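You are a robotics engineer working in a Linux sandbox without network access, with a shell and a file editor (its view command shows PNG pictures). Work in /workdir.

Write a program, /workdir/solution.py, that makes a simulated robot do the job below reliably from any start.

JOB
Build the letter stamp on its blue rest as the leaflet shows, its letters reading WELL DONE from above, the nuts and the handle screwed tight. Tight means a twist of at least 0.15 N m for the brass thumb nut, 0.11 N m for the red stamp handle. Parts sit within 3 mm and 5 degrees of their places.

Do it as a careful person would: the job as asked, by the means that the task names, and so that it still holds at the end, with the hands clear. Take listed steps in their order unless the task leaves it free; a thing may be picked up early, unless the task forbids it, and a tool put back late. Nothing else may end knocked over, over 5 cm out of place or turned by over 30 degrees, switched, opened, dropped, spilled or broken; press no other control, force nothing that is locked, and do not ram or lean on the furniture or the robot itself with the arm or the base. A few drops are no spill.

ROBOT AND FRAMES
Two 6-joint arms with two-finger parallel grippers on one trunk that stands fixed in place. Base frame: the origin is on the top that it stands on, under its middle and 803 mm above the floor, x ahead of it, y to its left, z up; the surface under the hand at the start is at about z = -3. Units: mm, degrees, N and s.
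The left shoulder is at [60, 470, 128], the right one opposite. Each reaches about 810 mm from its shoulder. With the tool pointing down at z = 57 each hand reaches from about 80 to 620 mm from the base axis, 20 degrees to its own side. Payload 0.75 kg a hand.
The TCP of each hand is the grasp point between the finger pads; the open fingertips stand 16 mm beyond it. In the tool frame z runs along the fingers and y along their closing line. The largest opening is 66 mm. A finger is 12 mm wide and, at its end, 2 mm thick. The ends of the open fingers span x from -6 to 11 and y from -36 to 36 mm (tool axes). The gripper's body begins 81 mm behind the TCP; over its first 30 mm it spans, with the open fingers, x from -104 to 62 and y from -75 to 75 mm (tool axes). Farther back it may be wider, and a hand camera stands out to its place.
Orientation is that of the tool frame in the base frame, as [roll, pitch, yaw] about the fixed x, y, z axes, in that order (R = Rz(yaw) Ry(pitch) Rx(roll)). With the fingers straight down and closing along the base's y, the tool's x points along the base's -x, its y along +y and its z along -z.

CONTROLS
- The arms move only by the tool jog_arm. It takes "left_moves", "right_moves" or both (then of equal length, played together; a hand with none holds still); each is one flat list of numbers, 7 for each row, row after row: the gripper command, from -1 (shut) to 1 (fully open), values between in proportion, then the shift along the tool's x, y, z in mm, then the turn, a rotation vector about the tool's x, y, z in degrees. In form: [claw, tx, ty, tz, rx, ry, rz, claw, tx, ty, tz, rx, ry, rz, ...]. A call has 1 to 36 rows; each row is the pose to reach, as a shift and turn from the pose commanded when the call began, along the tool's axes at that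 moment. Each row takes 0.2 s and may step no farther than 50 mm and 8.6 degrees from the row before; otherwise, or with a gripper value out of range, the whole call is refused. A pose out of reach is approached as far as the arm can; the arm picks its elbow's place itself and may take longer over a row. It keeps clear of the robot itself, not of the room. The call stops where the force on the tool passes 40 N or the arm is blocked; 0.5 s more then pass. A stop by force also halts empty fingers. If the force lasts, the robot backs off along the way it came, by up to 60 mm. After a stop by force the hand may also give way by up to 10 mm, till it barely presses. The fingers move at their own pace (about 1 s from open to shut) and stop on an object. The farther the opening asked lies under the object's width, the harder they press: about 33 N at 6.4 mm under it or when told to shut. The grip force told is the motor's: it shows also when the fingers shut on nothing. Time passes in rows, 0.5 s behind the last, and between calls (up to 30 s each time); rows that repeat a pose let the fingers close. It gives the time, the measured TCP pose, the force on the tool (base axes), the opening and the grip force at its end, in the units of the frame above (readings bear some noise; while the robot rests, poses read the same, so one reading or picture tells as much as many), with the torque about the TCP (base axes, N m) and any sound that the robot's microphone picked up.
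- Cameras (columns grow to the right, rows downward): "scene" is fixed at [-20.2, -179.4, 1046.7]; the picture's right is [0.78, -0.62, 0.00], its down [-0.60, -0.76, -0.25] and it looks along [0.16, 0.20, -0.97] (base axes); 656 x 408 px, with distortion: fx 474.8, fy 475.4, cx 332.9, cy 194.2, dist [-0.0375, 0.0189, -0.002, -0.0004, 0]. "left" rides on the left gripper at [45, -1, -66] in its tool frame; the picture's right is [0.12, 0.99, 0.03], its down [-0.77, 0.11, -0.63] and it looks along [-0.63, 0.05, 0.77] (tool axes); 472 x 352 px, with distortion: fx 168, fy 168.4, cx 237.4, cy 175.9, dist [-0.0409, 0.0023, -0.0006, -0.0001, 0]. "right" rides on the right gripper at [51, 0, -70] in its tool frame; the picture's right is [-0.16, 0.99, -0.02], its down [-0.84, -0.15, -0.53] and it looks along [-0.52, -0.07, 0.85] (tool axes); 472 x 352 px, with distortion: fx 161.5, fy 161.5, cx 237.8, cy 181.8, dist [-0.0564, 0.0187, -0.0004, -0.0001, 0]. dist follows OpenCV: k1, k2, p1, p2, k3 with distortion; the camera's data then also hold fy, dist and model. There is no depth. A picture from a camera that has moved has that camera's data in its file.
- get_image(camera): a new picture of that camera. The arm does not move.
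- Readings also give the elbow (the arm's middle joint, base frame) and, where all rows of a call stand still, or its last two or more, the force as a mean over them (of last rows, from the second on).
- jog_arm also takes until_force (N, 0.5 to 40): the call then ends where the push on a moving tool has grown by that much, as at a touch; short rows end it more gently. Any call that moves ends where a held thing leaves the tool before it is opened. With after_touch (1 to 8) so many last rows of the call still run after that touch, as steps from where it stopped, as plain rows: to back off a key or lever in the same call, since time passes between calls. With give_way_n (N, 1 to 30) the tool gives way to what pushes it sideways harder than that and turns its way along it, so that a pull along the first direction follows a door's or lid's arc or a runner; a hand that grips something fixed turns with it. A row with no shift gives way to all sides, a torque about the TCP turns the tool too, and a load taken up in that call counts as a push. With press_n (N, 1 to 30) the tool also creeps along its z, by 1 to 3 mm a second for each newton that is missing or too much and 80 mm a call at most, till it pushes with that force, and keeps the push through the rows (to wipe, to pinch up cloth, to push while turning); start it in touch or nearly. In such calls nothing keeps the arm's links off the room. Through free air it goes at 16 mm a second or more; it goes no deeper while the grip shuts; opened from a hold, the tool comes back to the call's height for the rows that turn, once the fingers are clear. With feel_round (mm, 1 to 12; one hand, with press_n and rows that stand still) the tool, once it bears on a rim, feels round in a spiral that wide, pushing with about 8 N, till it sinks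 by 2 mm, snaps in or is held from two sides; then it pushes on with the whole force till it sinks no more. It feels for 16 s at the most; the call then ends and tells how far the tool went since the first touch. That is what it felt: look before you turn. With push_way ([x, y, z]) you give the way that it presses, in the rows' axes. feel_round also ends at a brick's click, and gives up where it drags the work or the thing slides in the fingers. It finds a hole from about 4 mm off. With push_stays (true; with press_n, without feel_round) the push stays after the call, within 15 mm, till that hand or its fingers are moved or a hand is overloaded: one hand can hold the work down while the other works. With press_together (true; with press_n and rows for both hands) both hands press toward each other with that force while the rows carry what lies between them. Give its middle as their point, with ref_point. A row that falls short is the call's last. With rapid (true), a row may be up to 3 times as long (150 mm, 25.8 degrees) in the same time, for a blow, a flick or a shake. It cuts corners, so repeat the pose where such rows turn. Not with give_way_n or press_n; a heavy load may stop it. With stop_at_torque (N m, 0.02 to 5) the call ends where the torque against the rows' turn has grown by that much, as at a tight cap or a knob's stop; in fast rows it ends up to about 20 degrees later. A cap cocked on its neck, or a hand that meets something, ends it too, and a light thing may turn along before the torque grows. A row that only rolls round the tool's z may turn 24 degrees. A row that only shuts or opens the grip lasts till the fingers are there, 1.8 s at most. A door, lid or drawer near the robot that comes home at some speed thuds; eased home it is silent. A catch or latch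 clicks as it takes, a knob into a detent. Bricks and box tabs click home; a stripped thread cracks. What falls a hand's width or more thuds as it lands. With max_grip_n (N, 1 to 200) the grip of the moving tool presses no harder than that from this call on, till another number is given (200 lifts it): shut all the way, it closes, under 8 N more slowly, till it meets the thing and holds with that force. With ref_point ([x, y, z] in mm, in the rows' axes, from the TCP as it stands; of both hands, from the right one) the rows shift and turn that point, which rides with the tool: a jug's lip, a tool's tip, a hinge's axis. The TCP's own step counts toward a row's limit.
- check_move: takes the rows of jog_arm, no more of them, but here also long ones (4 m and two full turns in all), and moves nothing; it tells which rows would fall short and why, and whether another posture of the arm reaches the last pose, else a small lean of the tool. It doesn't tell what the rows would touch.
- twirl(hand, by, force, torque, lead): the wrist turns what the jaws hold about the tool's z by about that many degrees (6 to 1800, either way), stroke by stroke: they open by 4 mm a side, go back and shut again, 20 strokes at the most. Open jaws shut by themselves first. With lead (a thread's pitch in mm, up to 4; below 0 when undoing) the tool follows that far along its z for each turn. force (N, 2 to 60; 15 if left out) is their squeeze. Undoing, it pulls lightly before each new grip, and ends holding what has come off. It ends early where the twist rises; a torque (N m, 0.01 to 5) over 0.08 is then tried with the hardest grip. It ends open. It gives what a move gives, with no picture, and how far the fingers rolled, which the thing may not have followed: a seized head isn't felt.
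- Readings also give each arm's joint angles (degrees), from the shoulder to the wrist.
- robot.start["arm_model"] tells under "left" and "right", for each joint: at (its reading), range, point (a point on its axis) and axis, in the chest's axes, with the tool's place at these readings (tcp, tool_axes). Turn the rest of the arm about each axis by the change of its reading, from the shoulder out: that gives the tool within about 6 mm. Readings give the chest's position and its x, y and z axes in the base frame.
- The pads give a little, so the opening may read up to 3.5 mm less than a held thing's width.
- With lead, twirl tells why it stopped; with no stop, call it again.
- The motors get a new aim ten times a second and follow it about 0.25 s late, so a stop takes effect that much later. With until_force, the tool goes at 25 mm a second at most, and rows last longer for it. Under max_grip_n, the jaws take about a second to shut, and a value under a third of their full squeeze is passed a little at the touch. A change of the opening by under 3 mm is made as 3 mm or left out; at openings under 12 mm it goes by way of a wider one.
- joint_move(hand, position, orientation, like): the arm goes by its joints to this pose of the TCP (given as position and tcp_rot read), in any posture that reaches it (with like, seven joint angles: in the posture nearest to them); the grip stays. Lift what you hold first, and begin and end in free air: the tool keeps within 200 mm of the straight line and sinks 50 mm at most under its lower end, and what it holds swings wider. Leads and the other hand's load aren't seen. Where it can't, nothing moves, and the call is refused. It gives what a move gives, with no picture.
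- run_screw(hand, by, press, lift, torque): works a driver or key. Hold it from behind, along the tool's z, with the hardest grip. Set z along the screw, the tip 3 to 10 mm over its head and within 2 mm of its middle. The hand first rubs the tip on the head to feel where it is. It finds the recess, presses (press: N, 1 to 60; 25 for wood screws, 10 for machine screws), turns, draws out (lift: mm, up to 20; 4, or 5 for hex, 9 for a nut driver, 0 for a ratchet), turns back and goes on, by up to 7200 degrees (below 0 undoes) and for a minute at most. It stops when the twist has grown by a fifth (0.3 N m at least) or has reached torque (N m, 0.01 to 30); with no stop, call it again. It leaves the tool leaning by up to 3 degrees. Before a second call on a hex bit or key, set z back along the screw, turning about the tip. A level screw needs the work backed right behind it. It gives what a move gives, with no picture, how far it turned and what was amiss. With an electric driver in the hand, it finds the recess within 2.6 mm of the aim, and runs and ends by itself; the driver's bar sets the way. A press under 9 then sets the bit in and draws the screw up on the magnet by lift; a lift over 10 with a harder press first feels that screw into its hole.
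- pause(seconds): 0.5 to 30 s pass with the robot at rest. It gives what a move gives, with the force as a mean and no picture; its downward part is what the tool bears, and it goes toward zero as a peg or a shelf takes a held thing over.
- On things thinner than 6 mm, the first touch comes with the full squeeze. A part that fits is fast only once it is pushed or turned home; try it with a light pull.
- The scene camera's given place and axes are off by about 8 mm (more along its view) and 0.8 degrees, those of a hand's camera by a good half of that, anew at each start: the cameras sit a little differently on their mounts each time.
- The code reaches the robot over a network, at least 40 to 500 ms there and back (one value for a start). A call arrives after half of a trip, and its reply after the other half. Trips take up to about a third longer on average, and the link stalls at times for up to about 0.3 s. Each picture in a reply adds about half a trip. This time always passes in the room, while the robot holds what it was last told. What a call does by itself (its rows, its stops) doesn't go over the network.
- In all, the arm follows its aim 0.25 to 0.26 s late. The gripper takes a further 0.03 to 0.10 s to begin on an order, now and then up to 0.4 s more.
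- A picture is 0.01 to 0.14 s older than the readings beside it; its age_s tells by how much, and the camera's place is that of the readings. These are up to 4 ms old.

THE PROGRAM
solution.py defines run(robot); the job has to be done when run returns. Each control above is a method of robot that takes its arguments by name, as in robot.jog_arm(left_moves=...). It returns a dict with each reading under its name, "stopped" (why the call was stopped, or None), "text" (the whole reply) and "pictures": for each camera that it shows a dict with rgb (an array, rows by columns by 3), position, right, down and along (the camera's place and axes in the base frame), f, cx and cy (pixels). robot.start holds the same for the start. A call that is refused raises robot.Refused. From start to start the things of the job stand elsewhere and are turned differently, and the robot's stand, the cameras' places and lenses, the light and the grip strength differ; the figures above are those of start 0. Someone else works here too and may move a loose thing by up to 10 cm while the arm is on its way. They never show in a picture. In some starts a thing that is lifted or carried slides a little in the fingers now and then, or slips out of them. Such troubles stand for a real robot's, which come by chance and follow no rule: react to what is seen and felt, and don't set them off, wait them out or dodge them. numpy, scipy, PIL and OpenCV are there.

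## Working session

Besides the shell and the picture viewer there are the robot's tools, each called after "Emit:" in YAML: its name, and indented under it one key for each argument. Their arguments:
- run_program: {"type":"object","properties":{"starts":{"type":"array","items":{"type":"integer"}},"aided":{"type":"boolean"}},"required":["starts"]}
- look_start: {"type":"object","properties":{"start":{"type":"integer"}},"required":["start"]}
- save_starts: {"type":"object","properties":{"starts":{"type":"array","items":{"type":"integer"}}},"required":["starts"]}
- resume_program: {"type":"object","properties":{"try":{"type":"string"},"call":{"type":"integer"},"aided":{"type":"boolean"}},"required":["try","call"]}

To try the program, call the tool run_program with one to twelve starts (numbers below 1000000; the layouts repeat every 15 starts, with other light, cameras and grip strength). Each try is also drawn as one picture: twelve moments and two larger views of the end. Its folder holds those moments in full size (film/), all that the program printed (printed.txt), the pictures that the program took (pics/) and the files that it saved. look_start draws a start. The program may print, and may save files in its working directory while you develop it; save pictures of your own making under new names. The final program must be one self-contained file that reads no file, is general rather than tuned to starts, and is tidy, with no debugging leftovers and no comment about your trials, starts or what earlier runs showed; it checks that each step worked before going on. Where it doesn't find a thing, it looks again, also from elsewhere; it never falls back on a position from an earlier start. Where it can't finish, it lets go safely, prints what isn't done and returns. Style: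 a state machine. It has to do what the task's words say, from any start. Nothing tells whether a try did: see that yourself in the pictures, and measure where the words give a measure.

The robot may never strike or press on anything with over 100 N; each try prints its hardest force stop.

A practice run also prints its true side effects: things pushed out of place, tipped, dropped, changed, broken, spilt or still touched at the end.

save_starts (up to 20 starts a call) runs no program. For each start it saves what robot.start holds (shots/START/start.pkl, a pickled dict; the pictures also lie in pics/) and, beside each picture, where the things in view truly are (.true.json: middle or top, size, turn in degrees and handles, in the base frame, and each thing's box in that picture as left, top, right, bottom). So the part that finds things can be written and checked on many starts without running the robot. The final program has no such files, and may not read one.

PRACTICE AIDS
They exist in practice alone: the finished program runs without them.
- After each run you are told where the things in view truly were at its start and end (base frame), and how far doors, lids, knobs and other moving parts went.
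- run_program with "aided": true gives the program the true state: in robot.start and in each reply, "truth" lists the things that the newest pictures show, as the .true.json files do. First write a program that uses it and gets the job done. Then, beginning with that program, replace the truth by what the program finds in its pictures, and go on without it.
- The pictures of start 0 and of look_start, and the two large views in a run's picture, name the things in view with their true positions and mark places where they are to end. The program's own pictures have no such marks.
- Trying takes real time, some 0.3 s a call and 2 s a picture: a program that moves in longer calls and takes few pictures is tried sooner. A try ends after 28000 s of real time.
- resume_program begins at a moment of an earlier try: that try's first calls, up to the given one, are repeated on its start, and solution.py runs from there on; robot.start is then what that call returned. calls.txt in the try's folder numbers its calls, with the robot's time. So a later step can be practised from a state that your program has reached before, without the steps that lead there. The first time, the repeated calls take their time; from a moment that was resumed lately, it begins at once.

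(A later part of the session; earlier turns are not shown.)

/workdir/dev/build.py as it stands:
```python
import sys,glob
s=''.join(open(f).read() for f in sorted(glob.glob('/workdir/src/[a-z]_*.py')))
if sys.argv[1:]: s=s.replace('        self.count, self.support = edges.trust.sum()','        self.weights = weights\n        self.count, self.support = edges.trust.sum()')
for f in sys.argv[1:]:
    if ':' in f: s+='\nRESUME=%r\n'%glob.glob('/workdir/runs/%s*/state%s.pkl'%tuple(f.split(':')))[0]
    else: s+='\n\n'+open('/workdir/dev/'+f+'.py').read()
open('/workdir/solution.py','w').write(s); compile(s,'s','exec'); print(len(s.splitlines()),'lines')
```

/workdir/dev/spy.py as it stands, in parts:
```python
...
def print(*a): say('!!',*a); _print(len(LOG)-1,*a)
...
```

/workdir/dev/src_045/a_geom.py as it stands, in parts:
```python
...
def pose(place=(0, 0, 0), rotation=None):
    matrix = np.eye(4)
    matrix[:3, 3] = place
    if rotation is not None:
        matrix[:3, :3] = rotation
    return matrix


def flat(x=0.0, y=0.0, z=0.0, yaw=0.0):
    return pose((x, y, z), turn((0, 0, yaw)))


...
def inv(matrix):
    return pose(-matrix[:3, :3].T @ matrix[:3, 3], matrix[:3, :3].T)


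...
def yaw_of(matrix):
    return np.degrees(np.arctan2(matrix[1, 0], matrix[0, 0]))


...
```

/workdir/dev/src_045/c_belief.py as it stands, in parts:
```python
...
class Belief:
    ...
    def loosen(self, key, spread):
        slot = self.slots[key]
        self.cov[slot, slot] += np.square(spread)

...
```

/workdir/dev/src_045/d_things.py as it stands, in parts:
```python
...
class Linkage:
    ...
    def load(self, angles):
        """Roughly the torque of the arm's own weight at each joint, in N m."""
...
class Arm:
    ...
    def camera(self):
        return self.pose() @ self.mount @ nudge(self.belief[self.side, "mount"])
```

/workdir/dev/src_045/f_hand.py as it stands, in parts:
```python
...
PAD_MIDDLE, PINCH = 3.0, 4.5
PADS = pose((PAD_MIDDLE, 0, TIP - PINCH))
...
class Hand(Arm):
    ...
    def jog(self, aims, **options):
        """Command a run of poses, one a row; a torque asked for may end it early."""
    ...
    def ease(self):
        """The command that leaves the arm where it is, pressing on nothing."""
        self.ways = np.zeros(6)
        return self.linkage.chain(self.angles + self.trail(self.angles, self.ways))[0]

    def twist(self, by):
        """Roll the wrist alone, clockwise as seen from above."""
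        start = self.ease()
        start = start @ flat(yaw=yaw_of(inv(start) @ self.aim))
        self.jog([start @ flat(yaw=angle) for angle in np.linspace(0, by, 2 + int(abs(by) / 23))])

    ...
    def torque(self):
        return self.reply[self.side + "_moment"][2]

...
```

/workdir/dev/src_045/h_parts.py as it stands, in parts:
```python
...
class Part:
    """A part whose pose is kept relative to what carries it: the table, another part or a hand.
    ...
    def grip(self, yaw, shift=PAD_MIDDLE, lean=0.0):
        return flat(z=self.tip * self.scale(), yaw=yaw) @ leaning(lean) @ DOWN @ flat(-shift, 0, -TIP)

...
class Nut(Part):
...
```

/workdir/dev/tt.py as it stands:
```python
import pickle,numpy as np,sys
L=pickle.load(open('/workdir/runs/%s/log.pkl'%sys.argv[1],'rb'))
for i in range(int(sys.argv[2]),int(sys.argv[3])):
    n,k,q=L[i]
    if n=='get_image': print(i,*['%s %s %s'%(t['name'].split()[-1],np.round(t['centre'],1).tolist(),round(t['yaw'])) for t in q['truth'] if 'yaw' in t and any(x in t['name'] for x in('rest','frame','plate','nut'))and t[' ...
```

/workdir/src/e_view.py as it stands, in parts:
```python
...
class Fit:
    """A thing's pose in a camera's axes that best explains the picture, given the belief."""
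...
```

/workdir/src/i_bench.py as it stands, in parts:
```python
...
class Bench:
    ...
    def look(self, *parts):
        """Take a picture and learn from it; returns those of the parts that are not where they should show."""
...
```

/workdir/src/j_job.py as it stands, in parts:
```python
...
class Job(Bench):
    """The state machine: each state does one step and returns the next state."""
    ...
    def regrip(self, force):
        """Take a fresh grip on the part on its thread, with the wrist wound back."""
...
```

```bash
cd /workdir && python dev/tt.py 044_start65 420 660 | cut -c1-260; awk '/SCREW nut/{f=1} f' runs/044_start65/say.txt | cut -c1-170 | sed -n 200,250p; python - <<'E'
import pickle
L=pickle.load(open('/workdir/runs/044_start65/log.pkl','rb'))
for t in L[547][2]['truth']:
    if 'nut' in t['name']: print(t)
print(L[550][2]['text'])
E
```

```text
423 rest [157.0, -57.0, 8.0] -99 frame [156.0, -56.0, 32.0] 81 plate [156.0, -56.0, 43.0] 81 nut [166.0, 3.0, 50.0] -46
431 rest [157.0, -57.0, 8.0] -99 frame [157.0, -57.0, 32.0] 80 plate [156.0, -56.0, 44.0] 80 nut [167.0, 2.0, 49.0] 99
437 rest [157.0, -57.0, 8.0] -99 frame [157.0, -56.0, 32.0] 81 plate [156.0, -56.0, 44.0] 81 nut [167.0, 3.0, 49.0] 99
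446 rest [157.0, -57.0, 8.0] -99 frame [157.0, -56.0, 32.0] 80 plate [156.0, -56.0, 44.0] 80 nut [167.0, 3.0, 49.0] 87
449 rest [157.0, -57.0, 8.0] -99 frame [157.0, -56.0, 32.0] 80 plate [156.0, -56.0, 44.0] 80 nut [167.0, 3.0, 49.0] 87
451 rest [157.0, -57.0, 8.0] -99 frame [157.0, -56.0, 32.0] 80 plate [156.0, -56.0, 44.0] 80 nut [167.0, 3.0, 49.0] 87
456 rest [157.0, -57.0, 8.0] -99 frame [157.0, -56.0, 32.0] 80 plate [156.0, -56.0, 44.0] 80 nut [145.0, -116.0, 90.0] -22 nut [167.0, 3.0, 49.0] 87
458 rest [157.0, -57.0, 8.0] -99 frame [157.0, -56.0, 32.0] 80 plate [156.0, -56.0, 44.0] 80 nut [145.0, -117.0, 61.0] -20 nut [167.0, 3.0, 49.0] 87
463 rest [156.0, -57.0, 8.0] -99 frame [156.0, -56.0, 32.0] 81 plate [156.0, -55.0, 44.0] 81 nut [146.0, -115.0, 57.0] -19 nut [166.0, 3.0, 49.0] 87
466 rest [156.0, -57.0, 8.0] -99 frame [156.0, -56.0, 32.0] 81 plate [156.0, -55.0, 44.0] 81 nut [146.0, -115.0, 56.0] 17 nut [166.0, 3.0, 49.0] 87
467 rest [156.0, -57.0, 8.0] -99 frame [156.0, -56.0, 32.0] 81 plate [156.0, -55.0, 44.0] 81 nut [146.0, -115.0, 56.0] 17 nut [166.0, 3.0, 49.0] 87
469 rest [156.0, -57.0, 8.0] -99 frame [157.0, -56.0, 33.0] 81 plate [156.0, -55.0, 44.0] 81 nut [147.0, -115.0, 57.0] 18 nut [166.0, 4.0, 50.0] 87
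471 rest [156.0, -57.0, 8.0] -99 frame [157.0, -57.0, 32.0] 81 plate [156.0, -56.0, 44.0] 81 nut [147.0, -116.0, 56.0] 18 nut [166.0, 3.0, 50.0] 87
475 rest [156.0, -57.0, 8.0] -99 frame [157.0, -57.0, 32.0] 81 plate [156.0, -56.0, 44.0] 81 nut [147.0, -116.0, 56.0] 18 nut [166.0, 3.0, 49.0] 87
483 rest [156.0, -57.0, 8.0] -99 frame [157.0, -56.0, 32.0] 81 plate [156.0, -55.0, 44.0] 81 nut [147.0, -115.0, 55.0] 54 nut [167.0, 3.0, 49.0] 87
491 rest [156.0, -57.0, 8.0] -99 frame [157.0, -56.0, 32.0] 81 plate [156.0, -56.0, 44.0] 81 nut [147.0, -115.0, 55.0] 90 nut [167.0, 3.0, 49.0] 87
499 rest [156.0, -57.0, 8.0] -99 frame [157.0, -56.0, 32.0] 80 plate [156.0, -56.0, 44.0] 81 nut [146.0, -115.0, 54.0] 126 nut [167.0, 3.0, 49.0] 87
507 rest [156.0, -57.0, 8.0] -99 frame [157.0, -56.0, 32.0] 80 plate [156.0, -56.0, 44.0] 81 nut [147.0, -115.0, 53.0] 162 nut [167.0, 3.0, 49.0] 87
515 rest [156.0, -57.0, 8.0] -99 frame [156.0, -56.0, 32.0] 80 plate [156.0, -55.0, 44.0] 80 nut [146.0, -115.0, 52.0] -160 nut [167.0, 3.0, 49.0] 87
523 rest [156.0, -57.0, 8.0] -100 frame [156.0, -56.0, 32.0] 80 plate [156.0, -55.0, 43.0] 80 nut [146.0, -115.0, 51.0] -116 nut [167.0, 3.0, 50.0] 87
529 rest [156.0, -57.0, 8.0] -100 frame [156.0, -56.0, 32.0] 80 plate [155.0, -55.0, 43.0] 80 nut [146.0, -115.0, 51.0] -125 nut [167.0, 3.0, 50.0] 87
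547 rest [156.0, -57.0, 8.0] -100 frame [156.0, -57.0, 32.0] 80 plate [155.0, -56.0, 43.0] 80 nut [146.0, -116.0, 51.0] 164 nut [166.0, 2.0, 50.0] 87
564 rest [156.0, -57.0, 8.0] -100 frame [156.0, -57.0, 32.0] 80 plate [155.0, -56.0, 43.0] 80 nut [146.0, -116.0, 51.0] 93 nut [167.0, 2.0, 50.0] 87
578 rest [156.0, -57.0, 8.0] -100 frame [156.0, -57.0, 32.0] 80 plate [155.0, -56.0, 43.0] 80 nut [146.0, -116.0, 50.0] 42 nut [167.0, 3.0, 50.0] 87
581 rest [156.0, -57.0, 8.0] -100 frame [156.0, -57.0, 32.0] 80 plate [155.0, -56.0, 43.0] 80 nut [146.0, -116.0, 50.0] 42 nut [167.0, 3.0, 50.0] 87
587 rest [156.0, -57.0, 8.0] -100 frame [156.0, -57.0, 32.0] 80 plate [155.0, -56.0, 43.0] 80 nut [146.0, -116.0, 50.0] 42 nut [167.0, 2.0, 50.0] 87
590 rest [156.0, -57.0, 8.0] -100 frame [156.0, -57.0, 32.0] 80 plate [155.0, -56.0, 43.0] 80 nut [146.0, -116.0, 50.0] 42 nut [167.0, 2.0, 50.0] 87
592 rest [156.0, -57.0, 8.0] -100 frame [156.0, -57.0, 32.0] 80 plate [155.0, -56.0, 43.0] 80 nut [146.0, -116.0, 50.0] 42 nut [167.0, 2.0, 50.0] 87
596 rest [156.0, -57.0, 8.0] -100 frame [156.0, -57.0, 32.0] 80 plate [155.0, -56.0, 43.0] 80 nut [146.0, -116.0, 50.0] 42 nut [167.0, 2.0, 50.0] 87
598 rest [156.0, -57.0, 8.0] -100 frame [156.0, -57.0, 32.0] 80 plate [155.0, -56.0, 43.0] 80 nut [146.0, -116.0, 50.0] 42 nut [167.0, 2.0, 50.0] 87
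602 rest [156.0, -57.0, 8.0] -100 frame [156.0, -57.0, 32.0] 80 plate [155.0, -56.0, 43.0] 80 nut [146.0, -116.0, 50.0] 42 nut [166.0, 2.0, 50.0] 87
605 rest [156.0, -57.0, 8.0] -100 frame [156.0, -57.0, 32.0] 80 plate [155.0, -56.0, 43.0] 80 nut [146.0, -116.0, 51.0] 42 nut [166.0, 2.0, 50.0] 87
609 rest [156.0, -57.0, 8.0] -100 frame [156.0, -57.0, 32.0] 80 plate [155.0, -56.0, 43.0] 80 nut [146.0, -116.0, 50.0] 42 nut [166.0, 2.0, 50.0] 87
617 rest [156.0, -57.0, 8.0] -100 frame [156.0, -57.0, 32.0] 80 plate [156.0, -56.0, 43.0] 80 nut [146.0, -116.0, 50.0] 42 nut [167.0, 2.0, 50.0] 87
626 rest [156.0, -57.0, 8.0] -100 frame [156.0, -56.0, 32.0] 80 plate [155.0, -55.0, 43.0] 80 nut [146.0, -115.0, 50.0] 43 nut [166.0, 3.0, 50.0] 88
632 rest [156.0, -57.0, 8.0] -100 frame [156.0, -57.0, 32.0] 81 plate [156.0, -56.0, 43.0] 81 nut [147.0, -116.0, 50.0] 43 nut [166.0, 3.0, 50.0] 88
641 rest [156.0, -57.0, 8.0] -100 frame [156.0, -57.0, 32.0] 80 plate [156.0, -56.0, 43.0] 80 nut [146.0, -116.0, 50.0] 42 nut [167.0, 2.0, 50.0] 87
644 rest [156.0, -57.0, 8.0] -100 frame [156.0, -57.0, 32.0] 80 plate [156.0, -56.0, 43.0] 80 nut [146.0, -116.0, 50.0] 42 nut [167.0, 2.0, 50.0] 87
647 rest [156.0, -57.0, 8.0] -100 frame [156.0, -57.0, 32.0] 80 plate [156.0, -56.0, 43.0] 80 nut [146.0, -116.0, 50.0] 42 nut [167.0, 2.0, 50.0] 87
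648 rest [156.0, -57.0, 8.0] -100 frame [156.0, -57.0, 32.0] 80 plate [156.0, -56.0, 43.0] 80 nut [146.0, -116.0, 50.0] 42 nut [167.0, 2.0, 50.0] 87
650 rest [156.0, -57.0, 8.0] -100 frame [156.0, -57.0, 32.0] 80 plate [156.0, -56.0, 43.0] 80 nut [146.0, -116.0, 50.0] 42 nut [167.0, 2.0, 50.0] 87
651 rest [156.0, -57.0, 8.0] -100 frame [156.0, -57.0, 32.0] 80 plate [156.0, -56.0, 43.0] 80 nut [146.0, -116.0, 50.0] 42 nut [167.0, 2.0, 50.0] 87
 look 564 re:64/0.49/1.6 re:64/0.50/1.6 st:73/0.65/2.0 nu:73/0.72/1.3 pl:56/0.66/1.4 off (0.2 0.3 1.3) fz (0.0 -0.2 0.0)
  go 565 r (142 -119 63) err (-0.4 0.7 -0.4) 0.4 F (1 2 1) j7 -154
  claw 566 0 22.4 32.3
  twist 567 6 j7 -149.4 M 0.20 lag 1.5 w 22.4 F (0 0 3) (-1.2 -2.1 19.9)
  twist 568 6 j7 -143.9 M 0.20 lag 2.0 w 22.4 F (0 3 2) (-1.4 -1.9 19.8)
  twist 569 6 j7 -137.7 M 0.22 lag 1.8 w 22.4 F (-0 2 2) (-1.4 -1.8 19.9)
  twist 570 6 j7 -131.9 M 0.23 lag 2.0 w 22.4 F (-0 4 2) (-1.6 -1.5 19.9)
  twist 571 6 j7 -125.7 M 0.25 lag 1.9 w 22.4 F (1 2 2) (-1.6 -1.2 19.9)
  twist 572 6 j7 -120.0 M 0.19 lag 2.1 w 22.4 F (0 3 3) (-1.7 -0.9 19.7)
  twist 573 6 j7 -114.0 M 0.26 lag 2.1 w 22.4 F (0 2 2) (-1.8 -0.7 19.6)
  twist 574 6 j7 -107.8 M 0.25 lag 2.0 w 22.4 F (1 2 2) (-1.8 -0.4 19.6)
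  twist 575 6 j7 -101.8 M 0.23 lag 2.0 w 22.4 F (0 3 -1) (-1.9 -0.2 19.7)
RELEASE nut t=1160 s=1.040
  claw 576 37 37.4 0.1
  go 577 r (141 -117 108) err (-0.2 -0.4 -0.3) 0.1 F (1 0 -3) j7 -102
 look 578 re:221/0.57/1.9 re:221/0.57/1.6 st:122/0.56/2.2 st:121/0.57/2.0 nu:62/0.58/1.6 nu:65/0.57/1.2 nu:57/0.80/1.0 pl:102/0.61/2.0 off (-0.2 -0.1 0.0) fz (0.1 -0.0 -0
TIGHTEN nut t=1163 s=1.040
  claw 579 37 37.4 0.0
  go 580 r (165 -3 82) err (1.0 -1.1 0.1) 0.2 F (0 0 1) j7 -153
 look 581 re:132/0.61/1.3 re:135/0.60/0.9 st:79/0.73/2.1 nu:72/0.77/0.9 pl:78/0.72/3.1 off (0.2 0.0 0.1) fz (0.0 -0.1 -0.1)
  go 582 r (163 -2 65) err (-0.4 -0.6 0.7) 0.2 F (0 1 1) j7 -152
  claw 583 0 22.0 32.8
  twist 584 6 j7 -148.9 M 0.40 lag 2.9 w 22.2 F (1 2 0) (-2.8 -3.1 20.3)
RELEASE nut t=1175 s=1.041
  claw 585 37 37.2 0.2
  go 586 r (163 -2 108) err (-0.1 -0.6 -1.0) 0.2 F (0 -1 -3) j7 -149
 look 587 re:173/0.50/0.9 re:170/0.50/0.5 st:69/0.80/2.1 nu:56/0.79/1.1 pl:73/0.78/2.0 off (0.2 -0.0 -0.1) fz (-0.0 -0.1 -0.1)
SNAP 587
GRASP handle t=1179 s=1.041
  grip yaw 105 lean 0 cramped 0
  go 589 r (-4 -256 73) err (1.6 0.1 0.0) 0.1 F (-0 0 2) j7 -1
 look 590 ha:58/0.82/3.8 ha:56/0.84/3.2
  go 591 r (-5 -256 45) err (-0.1 0.3 0.6) 0.2 F (1 0 1) j7 -0
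 look 592 ha:60/0.67/3.6 ha:60/0.67/2.9
  claw 593 0 31.5 32.6
CARRY handle t=1195 s=1.041
  is_fast False
  go 594 r (-6 -257 69) err (-1.1 -1.0 -0.5) 0.4 F (-0 -0 -3) j7 -1
  go 595 r (152 -60 127) err (-0.4 -0.9 -0.5) 0.3 F (-1 -4 -2) j7 -152
 look 596 ha:54/0.51/1.5 ha:57/0.47/0.3 re:116/0.59/1.7 re:115/0.59/1.6 st:105/0.80/3.7 st:105/0.80/3.6 nu:48/0.74/1.8 pl:75/0.77/1.0 hand (-3.1 0.0 -41.3) 0.1 off (1.0 -
SEAT handle t=1204 s=1.041
  go 597 r (154 -60 99) err (0.8 -0.8 -0.2) 0.2 F (-1 1 2) j7 -155
 look 598 ha:52/0.50/1.9 ha:51/0.51/1.5 re:48/0.43/0.9 re:62/0.19/1.2 st:89/0.72/4.2 st:90/0.69/4.3 nu:35/0.77/1.7 nu:24/0.85/2.8 pl:60/0.75/2.4 hand (-3.1 0.0 -41.3) 0.1
  go 599 r (154 -60 96) err (1.2 -0.9 0.5) 0.3 F (0 1 1) j7 -153
  go 600 r (153 -59 96) err (0.5 -0.2 0.8) 0.3 F (-2 -4 -1) j7 -152
  go 601 r (152 -59 88) err (-0.4 -0.4 -0.4) 0.4 F (0 1 1) j7 -153
 look 602 ha:54/0.44/1.2 ha:55/0.45/1.0 re:35/0.50/0.8 re:34/0.50/0.1 st:89/0.64/3.4 nu:33/0.81/2.1 nu:18/0.86/1.5 pl:61/0.70/1.7 hand (-3.1 0.0 -41.2) 0.1 off (0.8 -0.1 
  twist 604 321 j7 167.6 M 0.02 lag -0.0 w 31.5 F (2 7 1) (0.1 -3.2 43.0)
 look 605 ha:54/0.54/2.0 ha:54/0.54/1.1 re:73/0.72/1.5 st:63/0.83/1.2 nu:19/0.68/2.3 nu:54/0.72/1.9 pl:63/0.83/0.7 hand (-3.2 -0.0 -41.4) 0.1 off (-1.0 0.1 1.3) fz (-0.1 
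SCREW handle t=1225 s=1.041
  claw 606 46 46.4 0.0
{'name': 'brass thumb nut', 'centre': [146.0, -116.0, 51.0], 'size': [24.0, 23.0, 13.0], 'yaw': 164.0, 'tilt': 0, 'foot_top_z': [44.0, 57.0]}
{'name': 'brass thumb nut', 'centre': [166.0, 2.0, 50.0], 'size': [24.0, 23.0, 13.0], 'yaw': 87.0, 'tilt': 0, 'foot_top_z': [43.0, 56.0]}
clock: 1128.8
left_position: [279.6, 312.6, 133.1]
left_tcp_rot: [-179.3, -0.9, -176.8]
left_ft_force: [0.5, 0.0, 0.1]
left_moment: [0.01, -0.03, 0.0]
left_width: 66.0
left_grasp_force: 0.1
left_joint angles: [34.8, -13.4, 0.0, 123.0, 1.1, 70.7, 37.6]
left_elbow: [51.0, 477.0, 433.9]
right_position: [140.5, -117.1, 62.2]
right_tcp_rot: [-177.7, 0.5, 44.2]
right_ft_force: [0.6, 1.6, 1.7]
right_moment: [-0.19, -0.14, 0.21]
right_width: 22.4
right_grasp_force: 33.1
right_joint angles: [75.9, 8.2, 0.0, 112.8, 2.6, 58.1, -149.7]
right_elbow: [85.2, -371.0, 416.0]
right joints allow a turn about the tool's z of: [320.0, -20.0]
chest position: [-0.0, 0.0, 128.2]
chest axes: [[1.0, 0.0, 0.0], [0.0, 1.0, 0.0], [0.0, 0.0, 1.0]]Traceback (most recent call last):
  File "/workdir/dev/tt.py", line 4, in <module>
    n,k,q=L[i]
          ~^^^
IndexError: list index out of range
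```

```bash
cd /workdir && sed -n 560,575p runs/045_start83/calls.txt | cut -c1-250; ls runs/045_start83; cat runs/045_start83/printed.txt; cat dev/xh.py; cat src/e_view.py
```

```text
560 1085.3 s jog_arm
561 1086.4 s jog_arm
562 1088.1 s jog_arm
563 1089.8 s jog_arm
564 1090.0 s get_image
565 1091.8 s jog_arm
566 1093.5 s jog_arm
567 1094.6 s jog_arm
568 1095.6 s jog_arm
569 1096.7 s jog_arm
570 1097.8 s jog_arm
571 1098.8 s jog_arm
572 1099.9 s jog_arm
573 1101.0 s jog_arm
574 1102.0 s jog_arm
575 1103.1 s jog_arm
calls.txt
film
film.png
pics
printed.txt
solution.py
nut: stopped in row 2 (right hand): the held thing left the tool; the commanded pose is now the measured one
nut: it is not on its thread
nut: the rest is no longer where it stood
nut: the rest is nowhere to be seen
nut: the rest is nowhere to be seen
nut: the rest is nowhere to be seen
nut: the rest is nowhere to be seen
nut: the rest is nowhere to be seen
Traceback (most recent call last):
  File "solution.py", line 1888, in run
    job.run(job.get_bearings)
    ~~~~~~~^^^^^^^^^^^^^^^^^^
  File "solution.py", line 1439, in run
    state = state()
  File "solution.py", line 1878, in give_up
    self.set_down()
    ~~~~~~~~~~~~~^^
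  File "solution.py", line 1608, in set_down
    keeps = part.large or tilt_of(held) > FALLEN or hand.reaches_down_to(part.target())
                                                                         ~~~~~~~~~~~^^
  File "solution.py", line 1110, in target
    return self.base.point(*self.home)
           ~~~~~~~~~~~~~~~^^^^^^^^^^^^
  File "solution.py", line 1107, in point
    return self.pose() @ pose(np.multiply((x, y, z), self.scale()))
           ~~~~~~~~~^^
  File "solution.py", line 1103, in pose
    return self.carrier.pose() @ pose(self.seat * self.scale()) @ self.offset @ nudge(self.belief[self])
           ~~~~~~~~~~~~~~~~~^^
  File "solution.py", line 1103, in pose
    return self.carrier.pose() @ pose(self.seat * self.scale()) @ self.offset @ nudge(self.belief[self])
           ^^^^^^^^^^^^^^^^^
AttributeError: 'NoneType' object has no attribute 'pose'
# drop a nut again and again
rng=np.random.default_rng(int(_time.time()*1000)%9999); N=[0]
_init=Job.__init__
def init(j,r):
    _init(j,r); j.all_steps=j.steps
Job.__init__=init
def tru(j):
    p=j.part; c=p.pose()[:2,3] if p.known else p.hint
    T=[t for t in TRUTH[0] if 'thumb nut' in t['name'] and 'centre' in t]
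    t=min(T,key=lambda t:norm(t['centre'][:2]-c),default=None)
    return t and (t['centre'],t['tilt'])
def choose(j):
    _snap(j)
    for j.part in (j.frame,j.plate,j.nuts[1],j.nuts[0]):
        if not j.part.known:
            j.find(j.part)
            if j.part.hint is not None: _print(len(LOG)-1,'found',fm(j.part.point(z=6)[:3,3],0),'tilt %.0f'%tilt_of(j.part.pose()),'true',tru(j))
    if _time.time()-T0>1150: return j.finish
    j.use('right'); return j.grasp
T0=_time.time()
Job.choose=choose
def carry(j):
    p=j.part; h=j.hand; h.lift(25,step=12); N[0]+=1; p.troubles=0; p.set_downs=0; p.failed_grips=[]
    g=h.pose(); g[2,3]=TRAVEL_HEIGHT; h.move(g); j.look(p); _print(len(LOG)-1,'held tilt %.0f'%tilt_of(p.pose()),tru(j))
    g[:2,3]=rng.uniform((60,-300),(260,-140)); h.travel(g)
    h.move(pose(g[:3,3],turn((rng.uniform(-25,25),rng.uniform(-25,25),0))@g[:3,:3]))
    h.open_to(p.opening); h.move(g); raise Trouble('dropped')
Job.carry=carry
def _sd(j): _print(len(LOG)-1,'set down')
wrapm(Job,'set_down',None,_sd)
Job.gets_home=lambda j,g:True


# ------------------------------------------------------------------ seeing

GAMMA = 2.2


class Edges:
    """A thing's edge points in a picture, and the picture's contrast across each of them.

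    slope tells how far each point moves across its edge, in pixels, when the thing shifts
    (mm) or turns (degrees) in the camera's axes or grows (percent).
    """

    def __init__(self, view, thing, placed, scale):
        picture = self.picture = view.picture
        points, along, tint, seen = thing.shape.seen_from(inv(placed)[:3, 3] / scale)
        spots = apply(placed, points * scale)
        arms = spots - apply(placed, thing.shape.middle * scale)
        pixels = picture.project(spots)
        keep = np.flatnonzero(seen & (spots[:, 2] > 20) & (norm(spots) < 270) & picture.inside(pixels, 4))
        if thing is not view.fingers:
            keep = keep[~thing.shape.hides(inv(placed)[:3, 3] / scale, points[keep])]
            keep = keep[~view.hidden(spots[keep], thing)]
        self.pixels, self.tint, spots, arms = pixels[keep], tint[keep], spots[keep], arms[keep]
        self.marks = np.isin(keep, np.flatnonzero(thing.shape.rows[:, 16]))
        self.along = unit(picture.project(spots + 0.2 * along[keep] @ placed[:3, :3].T) - self.pixels)
        self.across = np.c_[-self.along[:, 1], self.along[:, 0]]
        shift = ((picture.project(spots[:, None] + 0.01 * np.eye(3)) - self.pixels[:, None]) * self.across[:, None]).sum(2) * 100
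        self.slope = np.c_[shift, np.radians(np.cross(arms, shift)), (shift * arms).sum(1) / 100]
        apart = self.pixels[None] - self.pixels[:, None]
        gap, lengthwise = (abs((apart * way[:, None]).sum(2)) for way in (self.across, self.along))
        crowded = (gap > 0.5) & (gap < 2.2) & (lengthwise < 4) & (abs(self.along @ self.along.T) > 0.95)
        self.trust = np.where(crowded.any(1), 0.2, 1.0)

    def scan(self, reach):
        steps = np.arange(-reach - 0.5, reach + 0.6, 0.5)
        line = self.pixels[:, None] + steps[:, None] * self.across[:, None]
        values = sum(self.picture.sample(line + aside * self.along[:, None]) for aside in (-1.3, 0, 1.3)) / 3
        if reach < 6:  # A blurred edge is steepest at its true place only in linear light.
            level = values.mean(1, keepdims=True) + 10
            values = level / GAMMA * (np.maximum(values + 10, 0) / level) ** GAMMA
        fall = values[:, :-2] - values[:, 2:]
        self.contrast = np.where(self.tint.any(1)[:, None], np.maximum((fall * self.tint[:, None]).sum(2), 0), 0.7 * norm(fall))
        self.steps, self.reach = steps[1:-1], reach
        self.strength = self.contrast ** 2 / (self.contrast ** 2 + self.picture.faint ** 2)

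    def search(self, mean, cov, prior_mean, prior_weight, chance):
        """The change of pose that puts most points on contrast, by narrowing random draws."""
        strength = (self.strength + 0.5 * self.contrast / (self.contrast + 25)) * np.sqrt(self.trust)[:, None]
        best = mean
        for _ in range(7):
            blur = np.sqrt(np.median(((self.slope @ cov) * self.slope).sum(1))) / 2
            wide = ndimage.maximum_filter1d(strength, 1 + 2 * int(blur), axis=1)
            wide = ndimage.gaussian_filter1d(wide, blur + 0.5, axis=1)
            draws = mean + chance.standard_normal((1500, 7)) @ np.linalg.cholesky(cov + 1e-6 * np.eye(7)).T
            places = np.clip(np.rint((draws @ self.slope.T + self.reach) * 2).astype(int), 0, len(self.steps) - 1)
            off = draws - prior_mean
            score = wide[np.arange(len(wide)), places].sum(1) - 0.3 * ((off @ prior_weight) * off).sum(1)
            order = np.argsort(-score)[:30]
            best, mean, cov = draws[order[:5]].mean(0), draws[order].mean(0), np.cov(draws[order].T) * 1.3
            if blur < 0.3:
                break
        return best

    def match(self, expected, tolerance):
        """For each point the offset of the clearest edge near the expected one, and its weight."""
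        before, here, after = self.contrast[:, :-2], self.contrast[:, 1:-1], self.contrast[:, 2:]
        places = self.steps[1:-1] + np.clip(0.25 * (before - after) / np.minimum(before - 2 * here + after, -1e-6), -1, 1)
        score = (here >= before) * (here > after) * np.sqrt(here) * np.exp(-0.5 * ((places - expected[:, None]) / tolerance) ** 2)
        pick = np.arange(len(score)), score.argmax(1)
        near = np.maximum(0, 1 - ((places[pick] - expected) / (2 * tolerance)) ** 2) ** 2
        return places[pick], self.strength[:, 1:-1][pick] * near * (score[pick] > 0) * self.trust


class Fit:
    """A thing's pose in a camera's axes that best explains the picture, given the belief."""

    PIXEL_ERROR = 0.4

    def __init__(self, view, thing):
        self.view, self.thing = view, thing
        self.placed, self.scale = inv(view.camera()) @ thing.pose(), thing.size()
        self.floor = np.r_[np.add((0.06, 0.06, 0.15), thing.slack), np.multiply((0.15, 0.15, 0.1), thing.shaky), 0.15 * np.sqrt(thing.shaky)]
        self.count, self.support, self.marks, self.surprise = 0, 0.0, 1.0, 0.0
        slope = view.belief.slope(self.miss)[1]
        cov = slope @ view.belief.cov @ slope.T + np.diag(self.floor ** 2)
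        prior_weight, moved = np.linalg.inv(cov), np.zeros(7)
        for share in (1.0, 0.2, 0.0):
            edges = self.edges = Edges(view, thing, self.placed, self.scale)
            if len(edges.pixels) < 10:
                return
            doubt = share * np.sqrt(np.percentile(((edges.slope @ cov) * edges.slope).sum(1), 90))
            edges.scan(int(min(3.5 * doubt + 4, 50)))
            step = np.zeros(7)
            if doubt > 0.9:
                step = edges.search(step, cov * (1.3 * share) ** 2, -moved, prior_weight, view.chance)
            for tolerance in (1.5, 1.0, 0.7, 0.6) if share else (0.7, 0.6):
                offsets, weights = edges.match(edges.slope @ step, tolerance)
                weighted = edges.slope.T * weights / self.PIXEL_ERROR ** 2
                self.weight = weighted @ edges.slope
                step = np.linalg.solve(self.weight + prior_weight, weighted @ offsets - prior_weight @ moved)
            self.pull = weighted @ offsets - self.weight @ step
            middle = apply(self.placed, thing.shape.middle * self.scale) + step[:3]
            self.scale *= 1 + step[6] / 100
            self.placed = pose(middle, turn(step[3:6]) @ self.placed[:3, :3]) @ pose(-thing.shape.middle * self.scale)
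            moved += step
        self.count, self.support = edges.trust.sum(), weights.sum() / edges.trust.sum()
        if edges.marks.any():
            self.marks = weights[edges.marks].sum() / edges.trust[edges.marks].sum()
        self.surprise = np.sqrt(moved @ prior_weight @ moved)

    def miss(self):
        """How the believed pose and scale differ from the fitted ones."""
        believed, size, middle = inv(self.view.camera()) @ self.thing.pose(), self.thing.size(), self.thing.shape.middle
        return np.r_[apply(believed, middle * size) - apply(self.placed, middle * self.scale),
                     turn_of(believed @ inv(self.placed)), 100 * (size / self.scale - 1)]

    def accept(self):
        self.view.belief.learn(self.miss, self.weight, self.pull, self.floor)


class View:
    """A picture from a hand's camera; it holds until that hand moves."""

    def __init__(self, arm, data, things):
        self.belief, self.camera, self.things = arm.belief, arm.camera, things
        self.picture, self.fingers = Picture(data), Fingers(arm)
        self.chance = np.random.default_rng(0)
        arm.read_at(self.picture.told @ inv(arm.mount), arm.angles)

    def hidden(self, spots, looked_for):
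        """Which points, in the camera's axes, lie behind the fingers or another thing."""
        hidden, camera = np.zeros(len(spots), bool), self.camera()
        for thing in [self.fingers] + [thing for thing in self.things if thing.known and thing not in looked_for.members]:
            back = inv(thing.pose()) @ camera
            hidden |= thing.shape.hides(back[:3, 3] / thing.scale(), apply(back, spots) / thing.scale(),
                                        1.0 if thing is self.fingers else -0.3)
        return hidden

    def colours(self, points, thing):
        """The picture at these points of a thing, whatever its exposure; NaN where they do not show."""
        spots = apply(inv(self.camera()), points)
        pixels = self.picture.project(spots)
        shown = self.picture.inside(pixels) & ~self.hidden(spots, thing)
        return np.where(shown[:, None], self.picture.sample(pixels[None])[0] / self.picture.rgb.mean((0, 1)), np.nan)

    def clear(self):
        """An image that is 1 where the fingers leave the view clear."""
        picture, back = self.picture, inv(self.fingers.pose()) @ self.camera()
        pixels = np.dstack(np.meshgrid(np.arange(2, picture.width, 4), np.arange(2, picture.height, 4)))
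        hidden = self.fingers.shape.hides(back[:3, 3], apply(back, 300 * picture.rays(pixels)), 2.0)
        return cv2.resize(np.float32(~hidden).reshape(pixels.shape[:2]), (picture.width, picture.height))
```

```bash
cd /workdir && cat > dev/xi.py <<'E'
# how the nut wanders in the pads while they slip
def inhand(j):
    p=j.part; h=j.hand; j.look()
    firm=j.belief.mean.copy(),j.belief.cov.copy()
    j.belief.loosen(p,(3,3,0.3,0,0,0)); f=Fit(j.view,p); j.belief.mean,j.belief.cov=firm
    return (inv(h.pose())@j.view.camera()@f.placed)[:3,3]
def exp(j):
    h=j.hand
    for p,off,axis in [(0,0,0),(0,0,3),(0,0,6),(1,0,0),(1,0,3),(1,0,6),(0,-2,0),(0,-2,3),(0,-4,0),(0,2,6),(0,2,0),(0,-6,-3),(0,4,7)]:
        p=j.part=j.nuts[p]
        Nut.grip=lambda s,yaw,shift=PAD_MIDDLE+off,lean=0: Part.grip(s,yaw,shift,lean)
        j.regrip(200); g=h.pose()@PADS; X=[inhand(j)[0]]; M=[]; D=[]; W=[]
        for n in range(16):
            if axis==0: h.twist(6)
            else:
                start=h.ease(); start=start@flat(yaw=yaw_of(inv(start)@h.aim)); h.jog([start@flat(axis,0,0,a)@flat(-axis) for a in (0,6)])
            M.append(h.torque()*100); W.append(h.opening)
            if n%4==3:
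                X.append(inhand(j)[0]); D.append((inv(h.pose()@PADS)@g)[0,3])
                if abs(X[-1]-3)>max(5,abs(off)+1): break
        _print(len(LOG)-1,'nut',j.nuts.index(p),'off',off,'axis',axis,'x',fm(X),'hand',fm(D),'M',fm(M,0),'w',min(W),max(W))
    return j.finish
Job.exp=exp; FIRST='exp'
def recover(j): raise KeyboardInterrupt
Job.recover=recover
E
python dev/build.py spy xi 044_start65:587
```

```text
2022 lines
```

Emit:
resume_program:
  try: "044_start65"
  call: 587
  aided: true

```text
start 65: the program ran to its end; ended at 1220 s after 35 calls; force stops 0; side effects: word nut is still touched; picture: runs/046_start65/film.png
truly, at the start (base frame, mm): blue stamp rest middle [157.0, -57.0, 8.0], turned -99.0 degrees; white letter frame middle [74.0, -257.0, 34.0], turned 90.0 degrees; red letter block middle [95.0, 230.0, 19.0], turned 89.0 degrees; yellow letter block middle [89.0, 110.0, 19.0], turned -9.0 degrees; green letter block middle [39.0, 113.0, 19.0], turned 87.0 degrees; green letter block middle [91.0, 150.0, 19.0], turned -88.0 degrees; blue letter block middle [43.0, 193.0, 19.0], turned -9.0 degrees; orange letter block middle [48.0, 273.0, 19.0], turned 175.0 degrees; purple letter block middle [93.0, 190.0, 19.0], turned 0.0 degrees; yellow letter block middle [98.0, 270.0, 19.0], turned 177.0 degrees; brown back plate middle [156.0, -267.0, 23.0], turned 100.0 degrees; brass thumb nut middle [-2.0, -199.0, 11.0], turned -157.0 degrees; brass thumb nut middle [-1.0, -319.0, 11.0], turned -112.0 degrees; red stamp handle middle [-2.0, -259.0, 27.0], turned -37.0 degrees; letter stamp leaflet middle [488.0, -52.0, 123.0], turned -84.0 degrees; blank white sheet middle [308.0, 299.0, -3.0], its own corners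 [[228.0, 399.0, -1.0], [240.0, 190.0, 0.0], [387.0, 198.0, -3.0], [376.0, 408.0, -3.0]], 100% lying open
truly, at the end (base frame, mm): blue stamp rest middle [156.0, -57.0, 8.0], turned -100.0 degrees; white letter frame middle [158.0, -58.0, 35.0], turned 80.0 degrees; brown back plate middle [159.0, -57.0, 45.0], turned 80.0 degrees; brass thumb nut middle [150.0, -117.0, 53.0], turned 42.0 degrees; brass thumb nut middle [170.0, 1.0, 52.0], turned 86.0 degrees; red stamp handle middle [-2.0, -260.0, 27.0], turned -37.0 degrees; blank white sheet middle [308.0, 299.0, -3.0], its own corners [[228.0, 399.0, -1.0], [240.0, 190.0, 0.0], [387.0, 198.0, -3.0], [376.0, 408.0, -3.0]], 100% lying open; pink letter block middle [41.0, 154.0, 19.0], turned -93.0 degrees; red ink pad lid middle [436.0, 342.0, 8.0], turned to -0.0 degrees (shut 0.0, open 178.0); red ink pad middle [437.0, 341.0, 2.0], turned -66.0 degrees; letter board middle [69.0, 192.0, 6.0], turned -93.0 degrees; black letter block middle [46.0, 234.0, 19.0], turned -93.0 degrees; yellow slip middle [282.0, 529.0, -3.0], its own corners [[235.0, 606.0, 0.0], [225.0, 458.0, -3.0], [330.0, 451.0, 0.0], [340.0, 599.0, -3.0]], 100% lying open; stamp parts board middle [79.0, -258.0, 6.0], turned -89.0 degrees; letter stamp leaflet middle [488.0, -52.0, 123.0], turned -84.0 degrees; desk lamp middle [498.0, 549.0, 224.0], turned -90.0 degrees
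truly, parts that move: red ink pad lid turns from 0 (shut) to 178 (open) degrees: -0 at the start, -0 to -0 on the way, -0 at the end
603 nut 0 off 0 axis 0 x (3.1 5.8 10.2) hand (2.4 6.6) M (40 36 27 14 -2 19 34 31) w 22.0 22.9
622 nut: stopped in row 2 (right hand): the held thing left the tool; the commanded pose is now the measured one
Traceback (most recent call last):
  File "solution.py", line 1963, in run
    try: begin(Spy(robot))
         ~~~~~^^^^^^^^^^^^
  File "solution.py", line 1959, in begin
    J[0].run(getattr(J[0],FIRST))
    ~~~~~~~~^^^^^^^^^^^^^^^^^^^^^
  File "solution.py", line 1440, in run
    state = state()
  File "solution.py", line 2019, in recover
    def recover(j): raise KeyboardInterrupt
                    ^^^^^^^^^^^^^^^^^^^^^^^
KeyboardInterrupt

calls 623 pics 8 (93 8) real 102 cpu 3
```

```bash
cd /workdir && cat runs/046_start65/say.txt | cut -c1-200; python dev/tt.py 046_start65 588 623; cat dev/show2.py
```

```text
  claw 588 37 37.2 0.1
  go 589 r (164 -2 83) err (0.6 -0.9 0.8) 0.1 F (1 0 3) j7 -153
 look 590 re:134/0.63/1.3 st:71/0.79/2.6 nu:71/0.80/1.2 pl:74/0.78/1.8 off (0.2 0.1 0.2) fz (-0.1 -0.2 -0.2)
  go 591 r (164 -2 63) err (0.1 -0.6 -0.6) 0.1 F (1 1 1) j7 -153
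  claw 592 0 22.0 33.0
 look 593 off (0.2 0.1 0.2) nu:57/0.81/0.9
  twist 594 6 j7 -149.4 M 0.40 lag 2.9 w 22.2 F (1 1 1) (-2.0 -3.0 19.3)
  twist 595 6 j7 -143.1 M 0.36 lag 2.8 w 22.7 F (-2 0 0) (-3.0 -3.3 19.4)
  twist 596 6 j7 -136.4 M 0.27 lag 2.2 w 22.9 F (-0 -1 -0) (-3.9 -3.1 19.4)
  twist 597 6 j7 -129.5 M 0.14 lag 1.4 w 22.9 F (0 1 -0) (-5.0 -3.1 19.6)
 look 598 off (0.2 0.1 0.2) nu:62/0.58/0.8
  twist 599 6 j7 -122.0 M -0.02 lag 0.2 w 22.0 F (0 4 0) (-6.4 -2.6 19.5)
  twist 600 6 j7 -117.3 M 0.19 lag 1.6 w 22.0 F (1 4 0) (-7.2 -2.2 19.3)
  twist 601 6 j7 -112.0 M 0.34 lag 2.5 w 22.0 F (0 2 0) (-8.3 -2.1 19.2)
  twist 602 6 j7 -105.9 M 0.31 lag 2.6 w 22.0 F (-0 3 0) (-9.7 -1.3 19.6)
 look 603 off (0.2 0.1 0.2) nu:58/0.69/2.0
  claw 604 37 37.2 0.1
  go 605 r (165 0 64) err (-0.9 -1.3 0.1) 0.4 F (-1 -4 -0) j7 -107
  twist 606 -46 j7 -152.2 M -0.02 lag -0.5 w 37.2 F (-0 -1 -1) (-1.0 -1.4 20.2)
 look 607 re:132/0.62/1.2 st:133/0.59/3.4 st:130/0.58/3.5 nu:70/0.76/1.1 pl:94/0.72/1.3 off (0.1 -0.0 0.3) fz (0.1 -0.1 -0.2)
  go 608 r (164 -0 64) err (0.3 0.5 -0.5) 0.2 F (2 7 -0) j7 -153
  claw 609 0 22.0 33.2
 look 610 off (0.1 -0.0 0.3) nu:54/0.81/0.5
 look 615 off (0.1 -0.0 0.3) nu:57/0.53/1.7
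 look 620 off (0.1 -0.0 0.3) nu:58/0.68/2.8
   # 622 {'stopped': 'stopped in row 2 (right hand): the held thing left the tool; the commanded pose '}
!! nut: stopped in row 2 (right hand): the held thing left the tool; the commanded pose is now the measured one
Traceback (most recent call last):
  File "solution.py", line 1963, in run
    try: begin(Spy(robot))
         ~~~~~^^^^^^^^^^^^
  File "solution.py", line 1959, in begin
    J[0].run(getattr(J[0],FIRST))
    ~~~~~~~~^^^^^^^^^^^^^^^^^^^^^
  File "solution.py", line 1440, in run
    state = state()
  File "solution.py", line 2019, in recover
    def recover(j): raise KeyboardInterrupt
                    ^^^^^^^^^^^^^^^^^^^^^^^
KeyboardInterrupt

590 rest [156.0, -57.0, 8.0] -100 frame [156.0, -57.0, 32.0] 80 plate [155.0, -56.0, 43.0] 80 nut [146.0, -116.0, 50.0] 42 nut [167.0, 2.0, 50.0] 87
593 rest [156.0, -57.0, 8.0] -100 frame [156.0, -57.0, 32.0] 80 plate [156.0, -56.0, 43.0] 80 nut [146.0, -116.0, 50.0] 42 nut [167.0, 2.0, 50.0] 87
598 rest [156.0, -57.0, 8.0] -100 frame [156.0, -57.0, 32.0] 80 plate [156.0, -56.0, 43.0] 80 nut [146.0, -116.0, 50.0] 42 nut [167.0, 2.0, 50.0] 87
603 rest [156.0, -57.0, 8.0] -100 frame [156.0, -57.0, 32.0] 80 plate [156.0, -56.0, 43.0] 80 nut [146.0, -116.0, 50.0] 42 nut [167.0, 2.0, 50.0] 87
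607 rest [156.0, -57.0, 8.0] -100 frame [156.0, -57.0, 32.0] 80 plate [156.0, -56.0, 43.0] 80 nut [146.0, -116.0, 50.0] 42 nut [167.0, 2.0, 50.0] 87
610 rest [156.0, -57.0, 8.0] -100 frame [156.0, -57.0, 32.0] 80 plate [155.0, -56.0, 43.0] 80 nut [146.0, -116.0, 50.0] 42 nut [166.0, 3.0, 50.0] 87
615 rest [156.0, -57.0, 8.0] -100 frame [156.0, -57.0, 33.0] 80 plate [155.0, -56.0, 44.0] 80 nut [146.0, -116.0, 51.0] 42 nut [166.0, 2.0, 51.0] 86
620 rest [156.0, -57.0, 8.0] -100 frame [156.0, -57.0, 33.0] 80 plate [155.0, -56.0, 44.0] 80 nut [146.0, -116.0, 51.0] 42 nut [166.0, 2.0, 51.0] 86
import sys,pickle,cv2,glob,numpy as np,os
# show2.py run cols zoom x0 y0 x1 y1 idx...
d=sorted(glob.glob(f'/workdir/runs/{sys.argv[1]}*'))[0]
L=pickle.load(open(d+'/log.pkl','rb')); F=pickle.load(open(d+'/'+os.environ.get('F','')+'fits.pkl','rb')); cols=int(sys.argv[2]); z=float(sys.argv[3]); x0,y0,x1,y1=map(int,sys.argv[4:8]); ims=[]
for t in sys.argv[8:]:
    i=int(t.rstrip('r')); n,k,r=L[i]; p=r['pictures'][k['camera']]; a=cv2.imdecode(p['rgb'],1)[y0:y1,x0:x1,::-1].astype(float)
    im=cv2.resize((255*np.clip(a/np.percentile(a,99.5),0,1)**.8).astype(np.uint8),None,fx=z,fy=z,interpolation=cv2.INTER_CUBIC)
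    if t[-1]!='r':
        for _,nm,P,W in {f[1]:f for f in F if f[0]==i}.values():
            good={'re':(255,255,0),'pl':(0,255,0),'nu':(255,255,255)}.get(nm[:2],(0,255,255)); bad={'re':(255,0,0),'pl':(0,0,255)}.get(nm[:2],(255,0,255))
            for u,w in zip(P.astype(float)-(x0,y0),W): cv2.circle(im,tuple(int(x) for x in np.rint((u+.5)*z-.5)),1,good if w>.3 else bad,-1)
    cv2.putText(im,t,(4,14),0,.5,(255,255,255),1); ims.append(im)
while len(ims)%cols: ims.append(np.zeros_like(ims[0]))
cv2.imwrite('/workdir/v/a.png',np.vstack([np.hstack(ims[i:i+cols]) for i in range(0,len(ims),cols)]))
```

```bash
cd /workdir && python dev/show2.py 046_start65 3 2.5 140 110 340 260 593r 598r 603r 610r 615r 620r; python - <<'E'
import pickle,numpy as np
from scipy.spatial.transform import Rotation as R
L=pickle.load(open('/workdir/runs/046_start65/log.pkl','rb'))
for i in list(range(592,603))+list(range(609,623)):
    n,k,q=L[i]
    if n=='jog_arm':
        Rm=R.from_euler('xyz',q['right_tcp_rot'],degrees=True).as_matrix(); p=np.array(q['right_position'])
        if i in(592,609): c=p+Rm@[3,0,11.5]
        print(i,np.round(Rm.T@(c-p),1),q['right_tcp_rot'],q['right_moment'],q['right_width'],np.round(Rm.T@q['right_ft_force'],1),np.round(k['right_moves'][-7:],1))
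E
```

```text
592 [ 3.   0.  11.5] [-177.7, 0.2, 48.7] [-0.09, -0.04, 0.03] 22.0 [ 2.3 -1.2 -0.9] [-1.   1.7 -1.5 -8.3  0.5  1.  -0.2]
594 [ 3.2  0.  11.5] [-177.9, 0.2, 45.7] [0.01, -0.01, 0.4] 22.2 [ 1.1  0.2 -0.6] [-1.   0.4 -0.4 -0.1 -0.   0.1  6. ]
595 [ 4.1  0.1 11.6] [-178.1, 0.5, 39.6] [0.09, -0.12, 0.36] 22.7 [-1.3 -1.3 -0.2] [-1.  -0.6  0.1  0.3 -0.2  0.   6. ]
596 [ 4.8  0.2 11.5] [-178.2, 0.7, 33.0] [0.1, -0.13, 0.27] 22.9 [-0.7  0.3  0.1] [-1.  -1.  -0.4 -0.1 -0.2 -0.1  6. ]
597 [ 5.8  0.2 11.7] [-178.3, 1.0, 26.2] [0.03, -0.01, 0.14] 22.9 [ 0.8 -1.2  0.1] [-1.  -0.7 -0.6  0.  -0.   0.   6. ]
599 [ 6.9  0.2 11.6] [-178.5, 1.1, 19.0] [-0.13, 0.02, -0.02] 22.0 [ 1.4 -3.6 -0.4] [-1.  -0.8 -0.6 -0.1 -0.1  0.1  6. ]
600 [ 7.6  0.3 11.3] [-178.6, 1.2, 14.4] [-0.1, 0.05, 0.19] 22.0 [ 2.3 -3.9 -0.4] [-1.  -1.4 -0.7  0.  -0.  -0.   6. ]
601 [ 8.6 -0.1 11.2] [-178.7, 1.3, 9.3] [-0.07, -0.02, 0.34] 22.0 [ 0.3 -2.1 -0.4] [-1.  -0.7 -0.6  0.2 -0.   0.   6. ]
602 [ 9.9 -0.1 11.6] [-178.8, 1.3, 3.4] [-0.1, -0.09, 0.31] 22.0 [ 0.1 -3.2  0.1] [-1.  -1.1 -0.2  0.1  0.   0.   6. ]
609 [ 3.   0.  11.5] [-178.0, 0.2, 48.9] [0.14, -0.06, -0.01] 22.0 [ 0.5 -0.4  0.3] [-1.   0.6 -1.2  4.6 -0.4 -0.4 -0.2]
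611 [ 3.  -0.4 11.4] [-178.3, 0.2, 45.9] [0.05, -0.01, 0.39] 22.2 [-0.2  2.   0. ] [-1.   0.3 -0.5 -0.1 -0.1  0.1  6. ]
612 [ 3.9 -0.4 11.6] [-178.5, 0.4, 39.6] [0.15, -0.08, 0.35] 22.7 [-1.7  1.7  0.1] [-1.  -0.1  0.4  0.2 -0.2  0.1  6. ]
613 [ 4.5 -0.4 11.6] [-178.8, 0.5, 32.7] [0.08, -0.01, 0.26] 22.9 [-0.7  1.9 -0.3] [-1.  -1.  -0.4 -0.2 -0.2 -0.   6. ]
614 [ 5.1 -0.9 12.7] [-179.0, 0.7, 26.4] [0.19, 0.01, 0.12] 22.9 [-3.2  4.  -0.3] [-1.  -0.6 -0.5  0.  -0.2  0.1  6. ]
616 [ 5.8 -0.8 12.6] [-179.1, 0.8, 19.4] [0.07, 0.07, 0.04] 22.4 [-0.4  0.1 -0.4] [-1.  -0.2 -0.3 -1.4 -0.2  0.   6. ]
617 [ 6.6 -1.  12.8] [-179.2, 0.9, 14.1] [0.0, 0.09, 0.1] 22.0 [-0.4  0.4  0.2] [-1.  -1.2 -0.4  0.3  0.  -0.1  6. ]
618 [ 7.2 -1.3 12.9] [-179.3, 0.8, 9.8] [-0.07, 0.06, 0.38] 22.0 [-0.6  0.4  0.4] [-1.  -0.9 -0.3 -0.2 -0.  -0.   6. ]
619 [ 8.5 -1.5 13. ] [-179.4, 0.8, 3.5] [-0.04, 0.12, 0.29] 22.4 [ 0.  -2.3 -0.6] [-1.  -0.7 -0.2 -0.1 -0.   0.2  6. ]
621 [ 9.6 -1.5 13.3] [-179.4, 0.8, -2.8] [0.02, 0.09, 0.26] 22.7 [-0.1 -0.9  1.7] [-1.  -1.  -0.7 -0.2  0.   0.2  6. ]
622 [18.  -1.6 14. ] [-179.3, 1.0, -9.9] [0.09, 0.06, 0.02] 0.0 [-2.  -0.4  1. ] [-1.  -1.8 -0.6 -0.1  0.1 -0.1  6. ]
```

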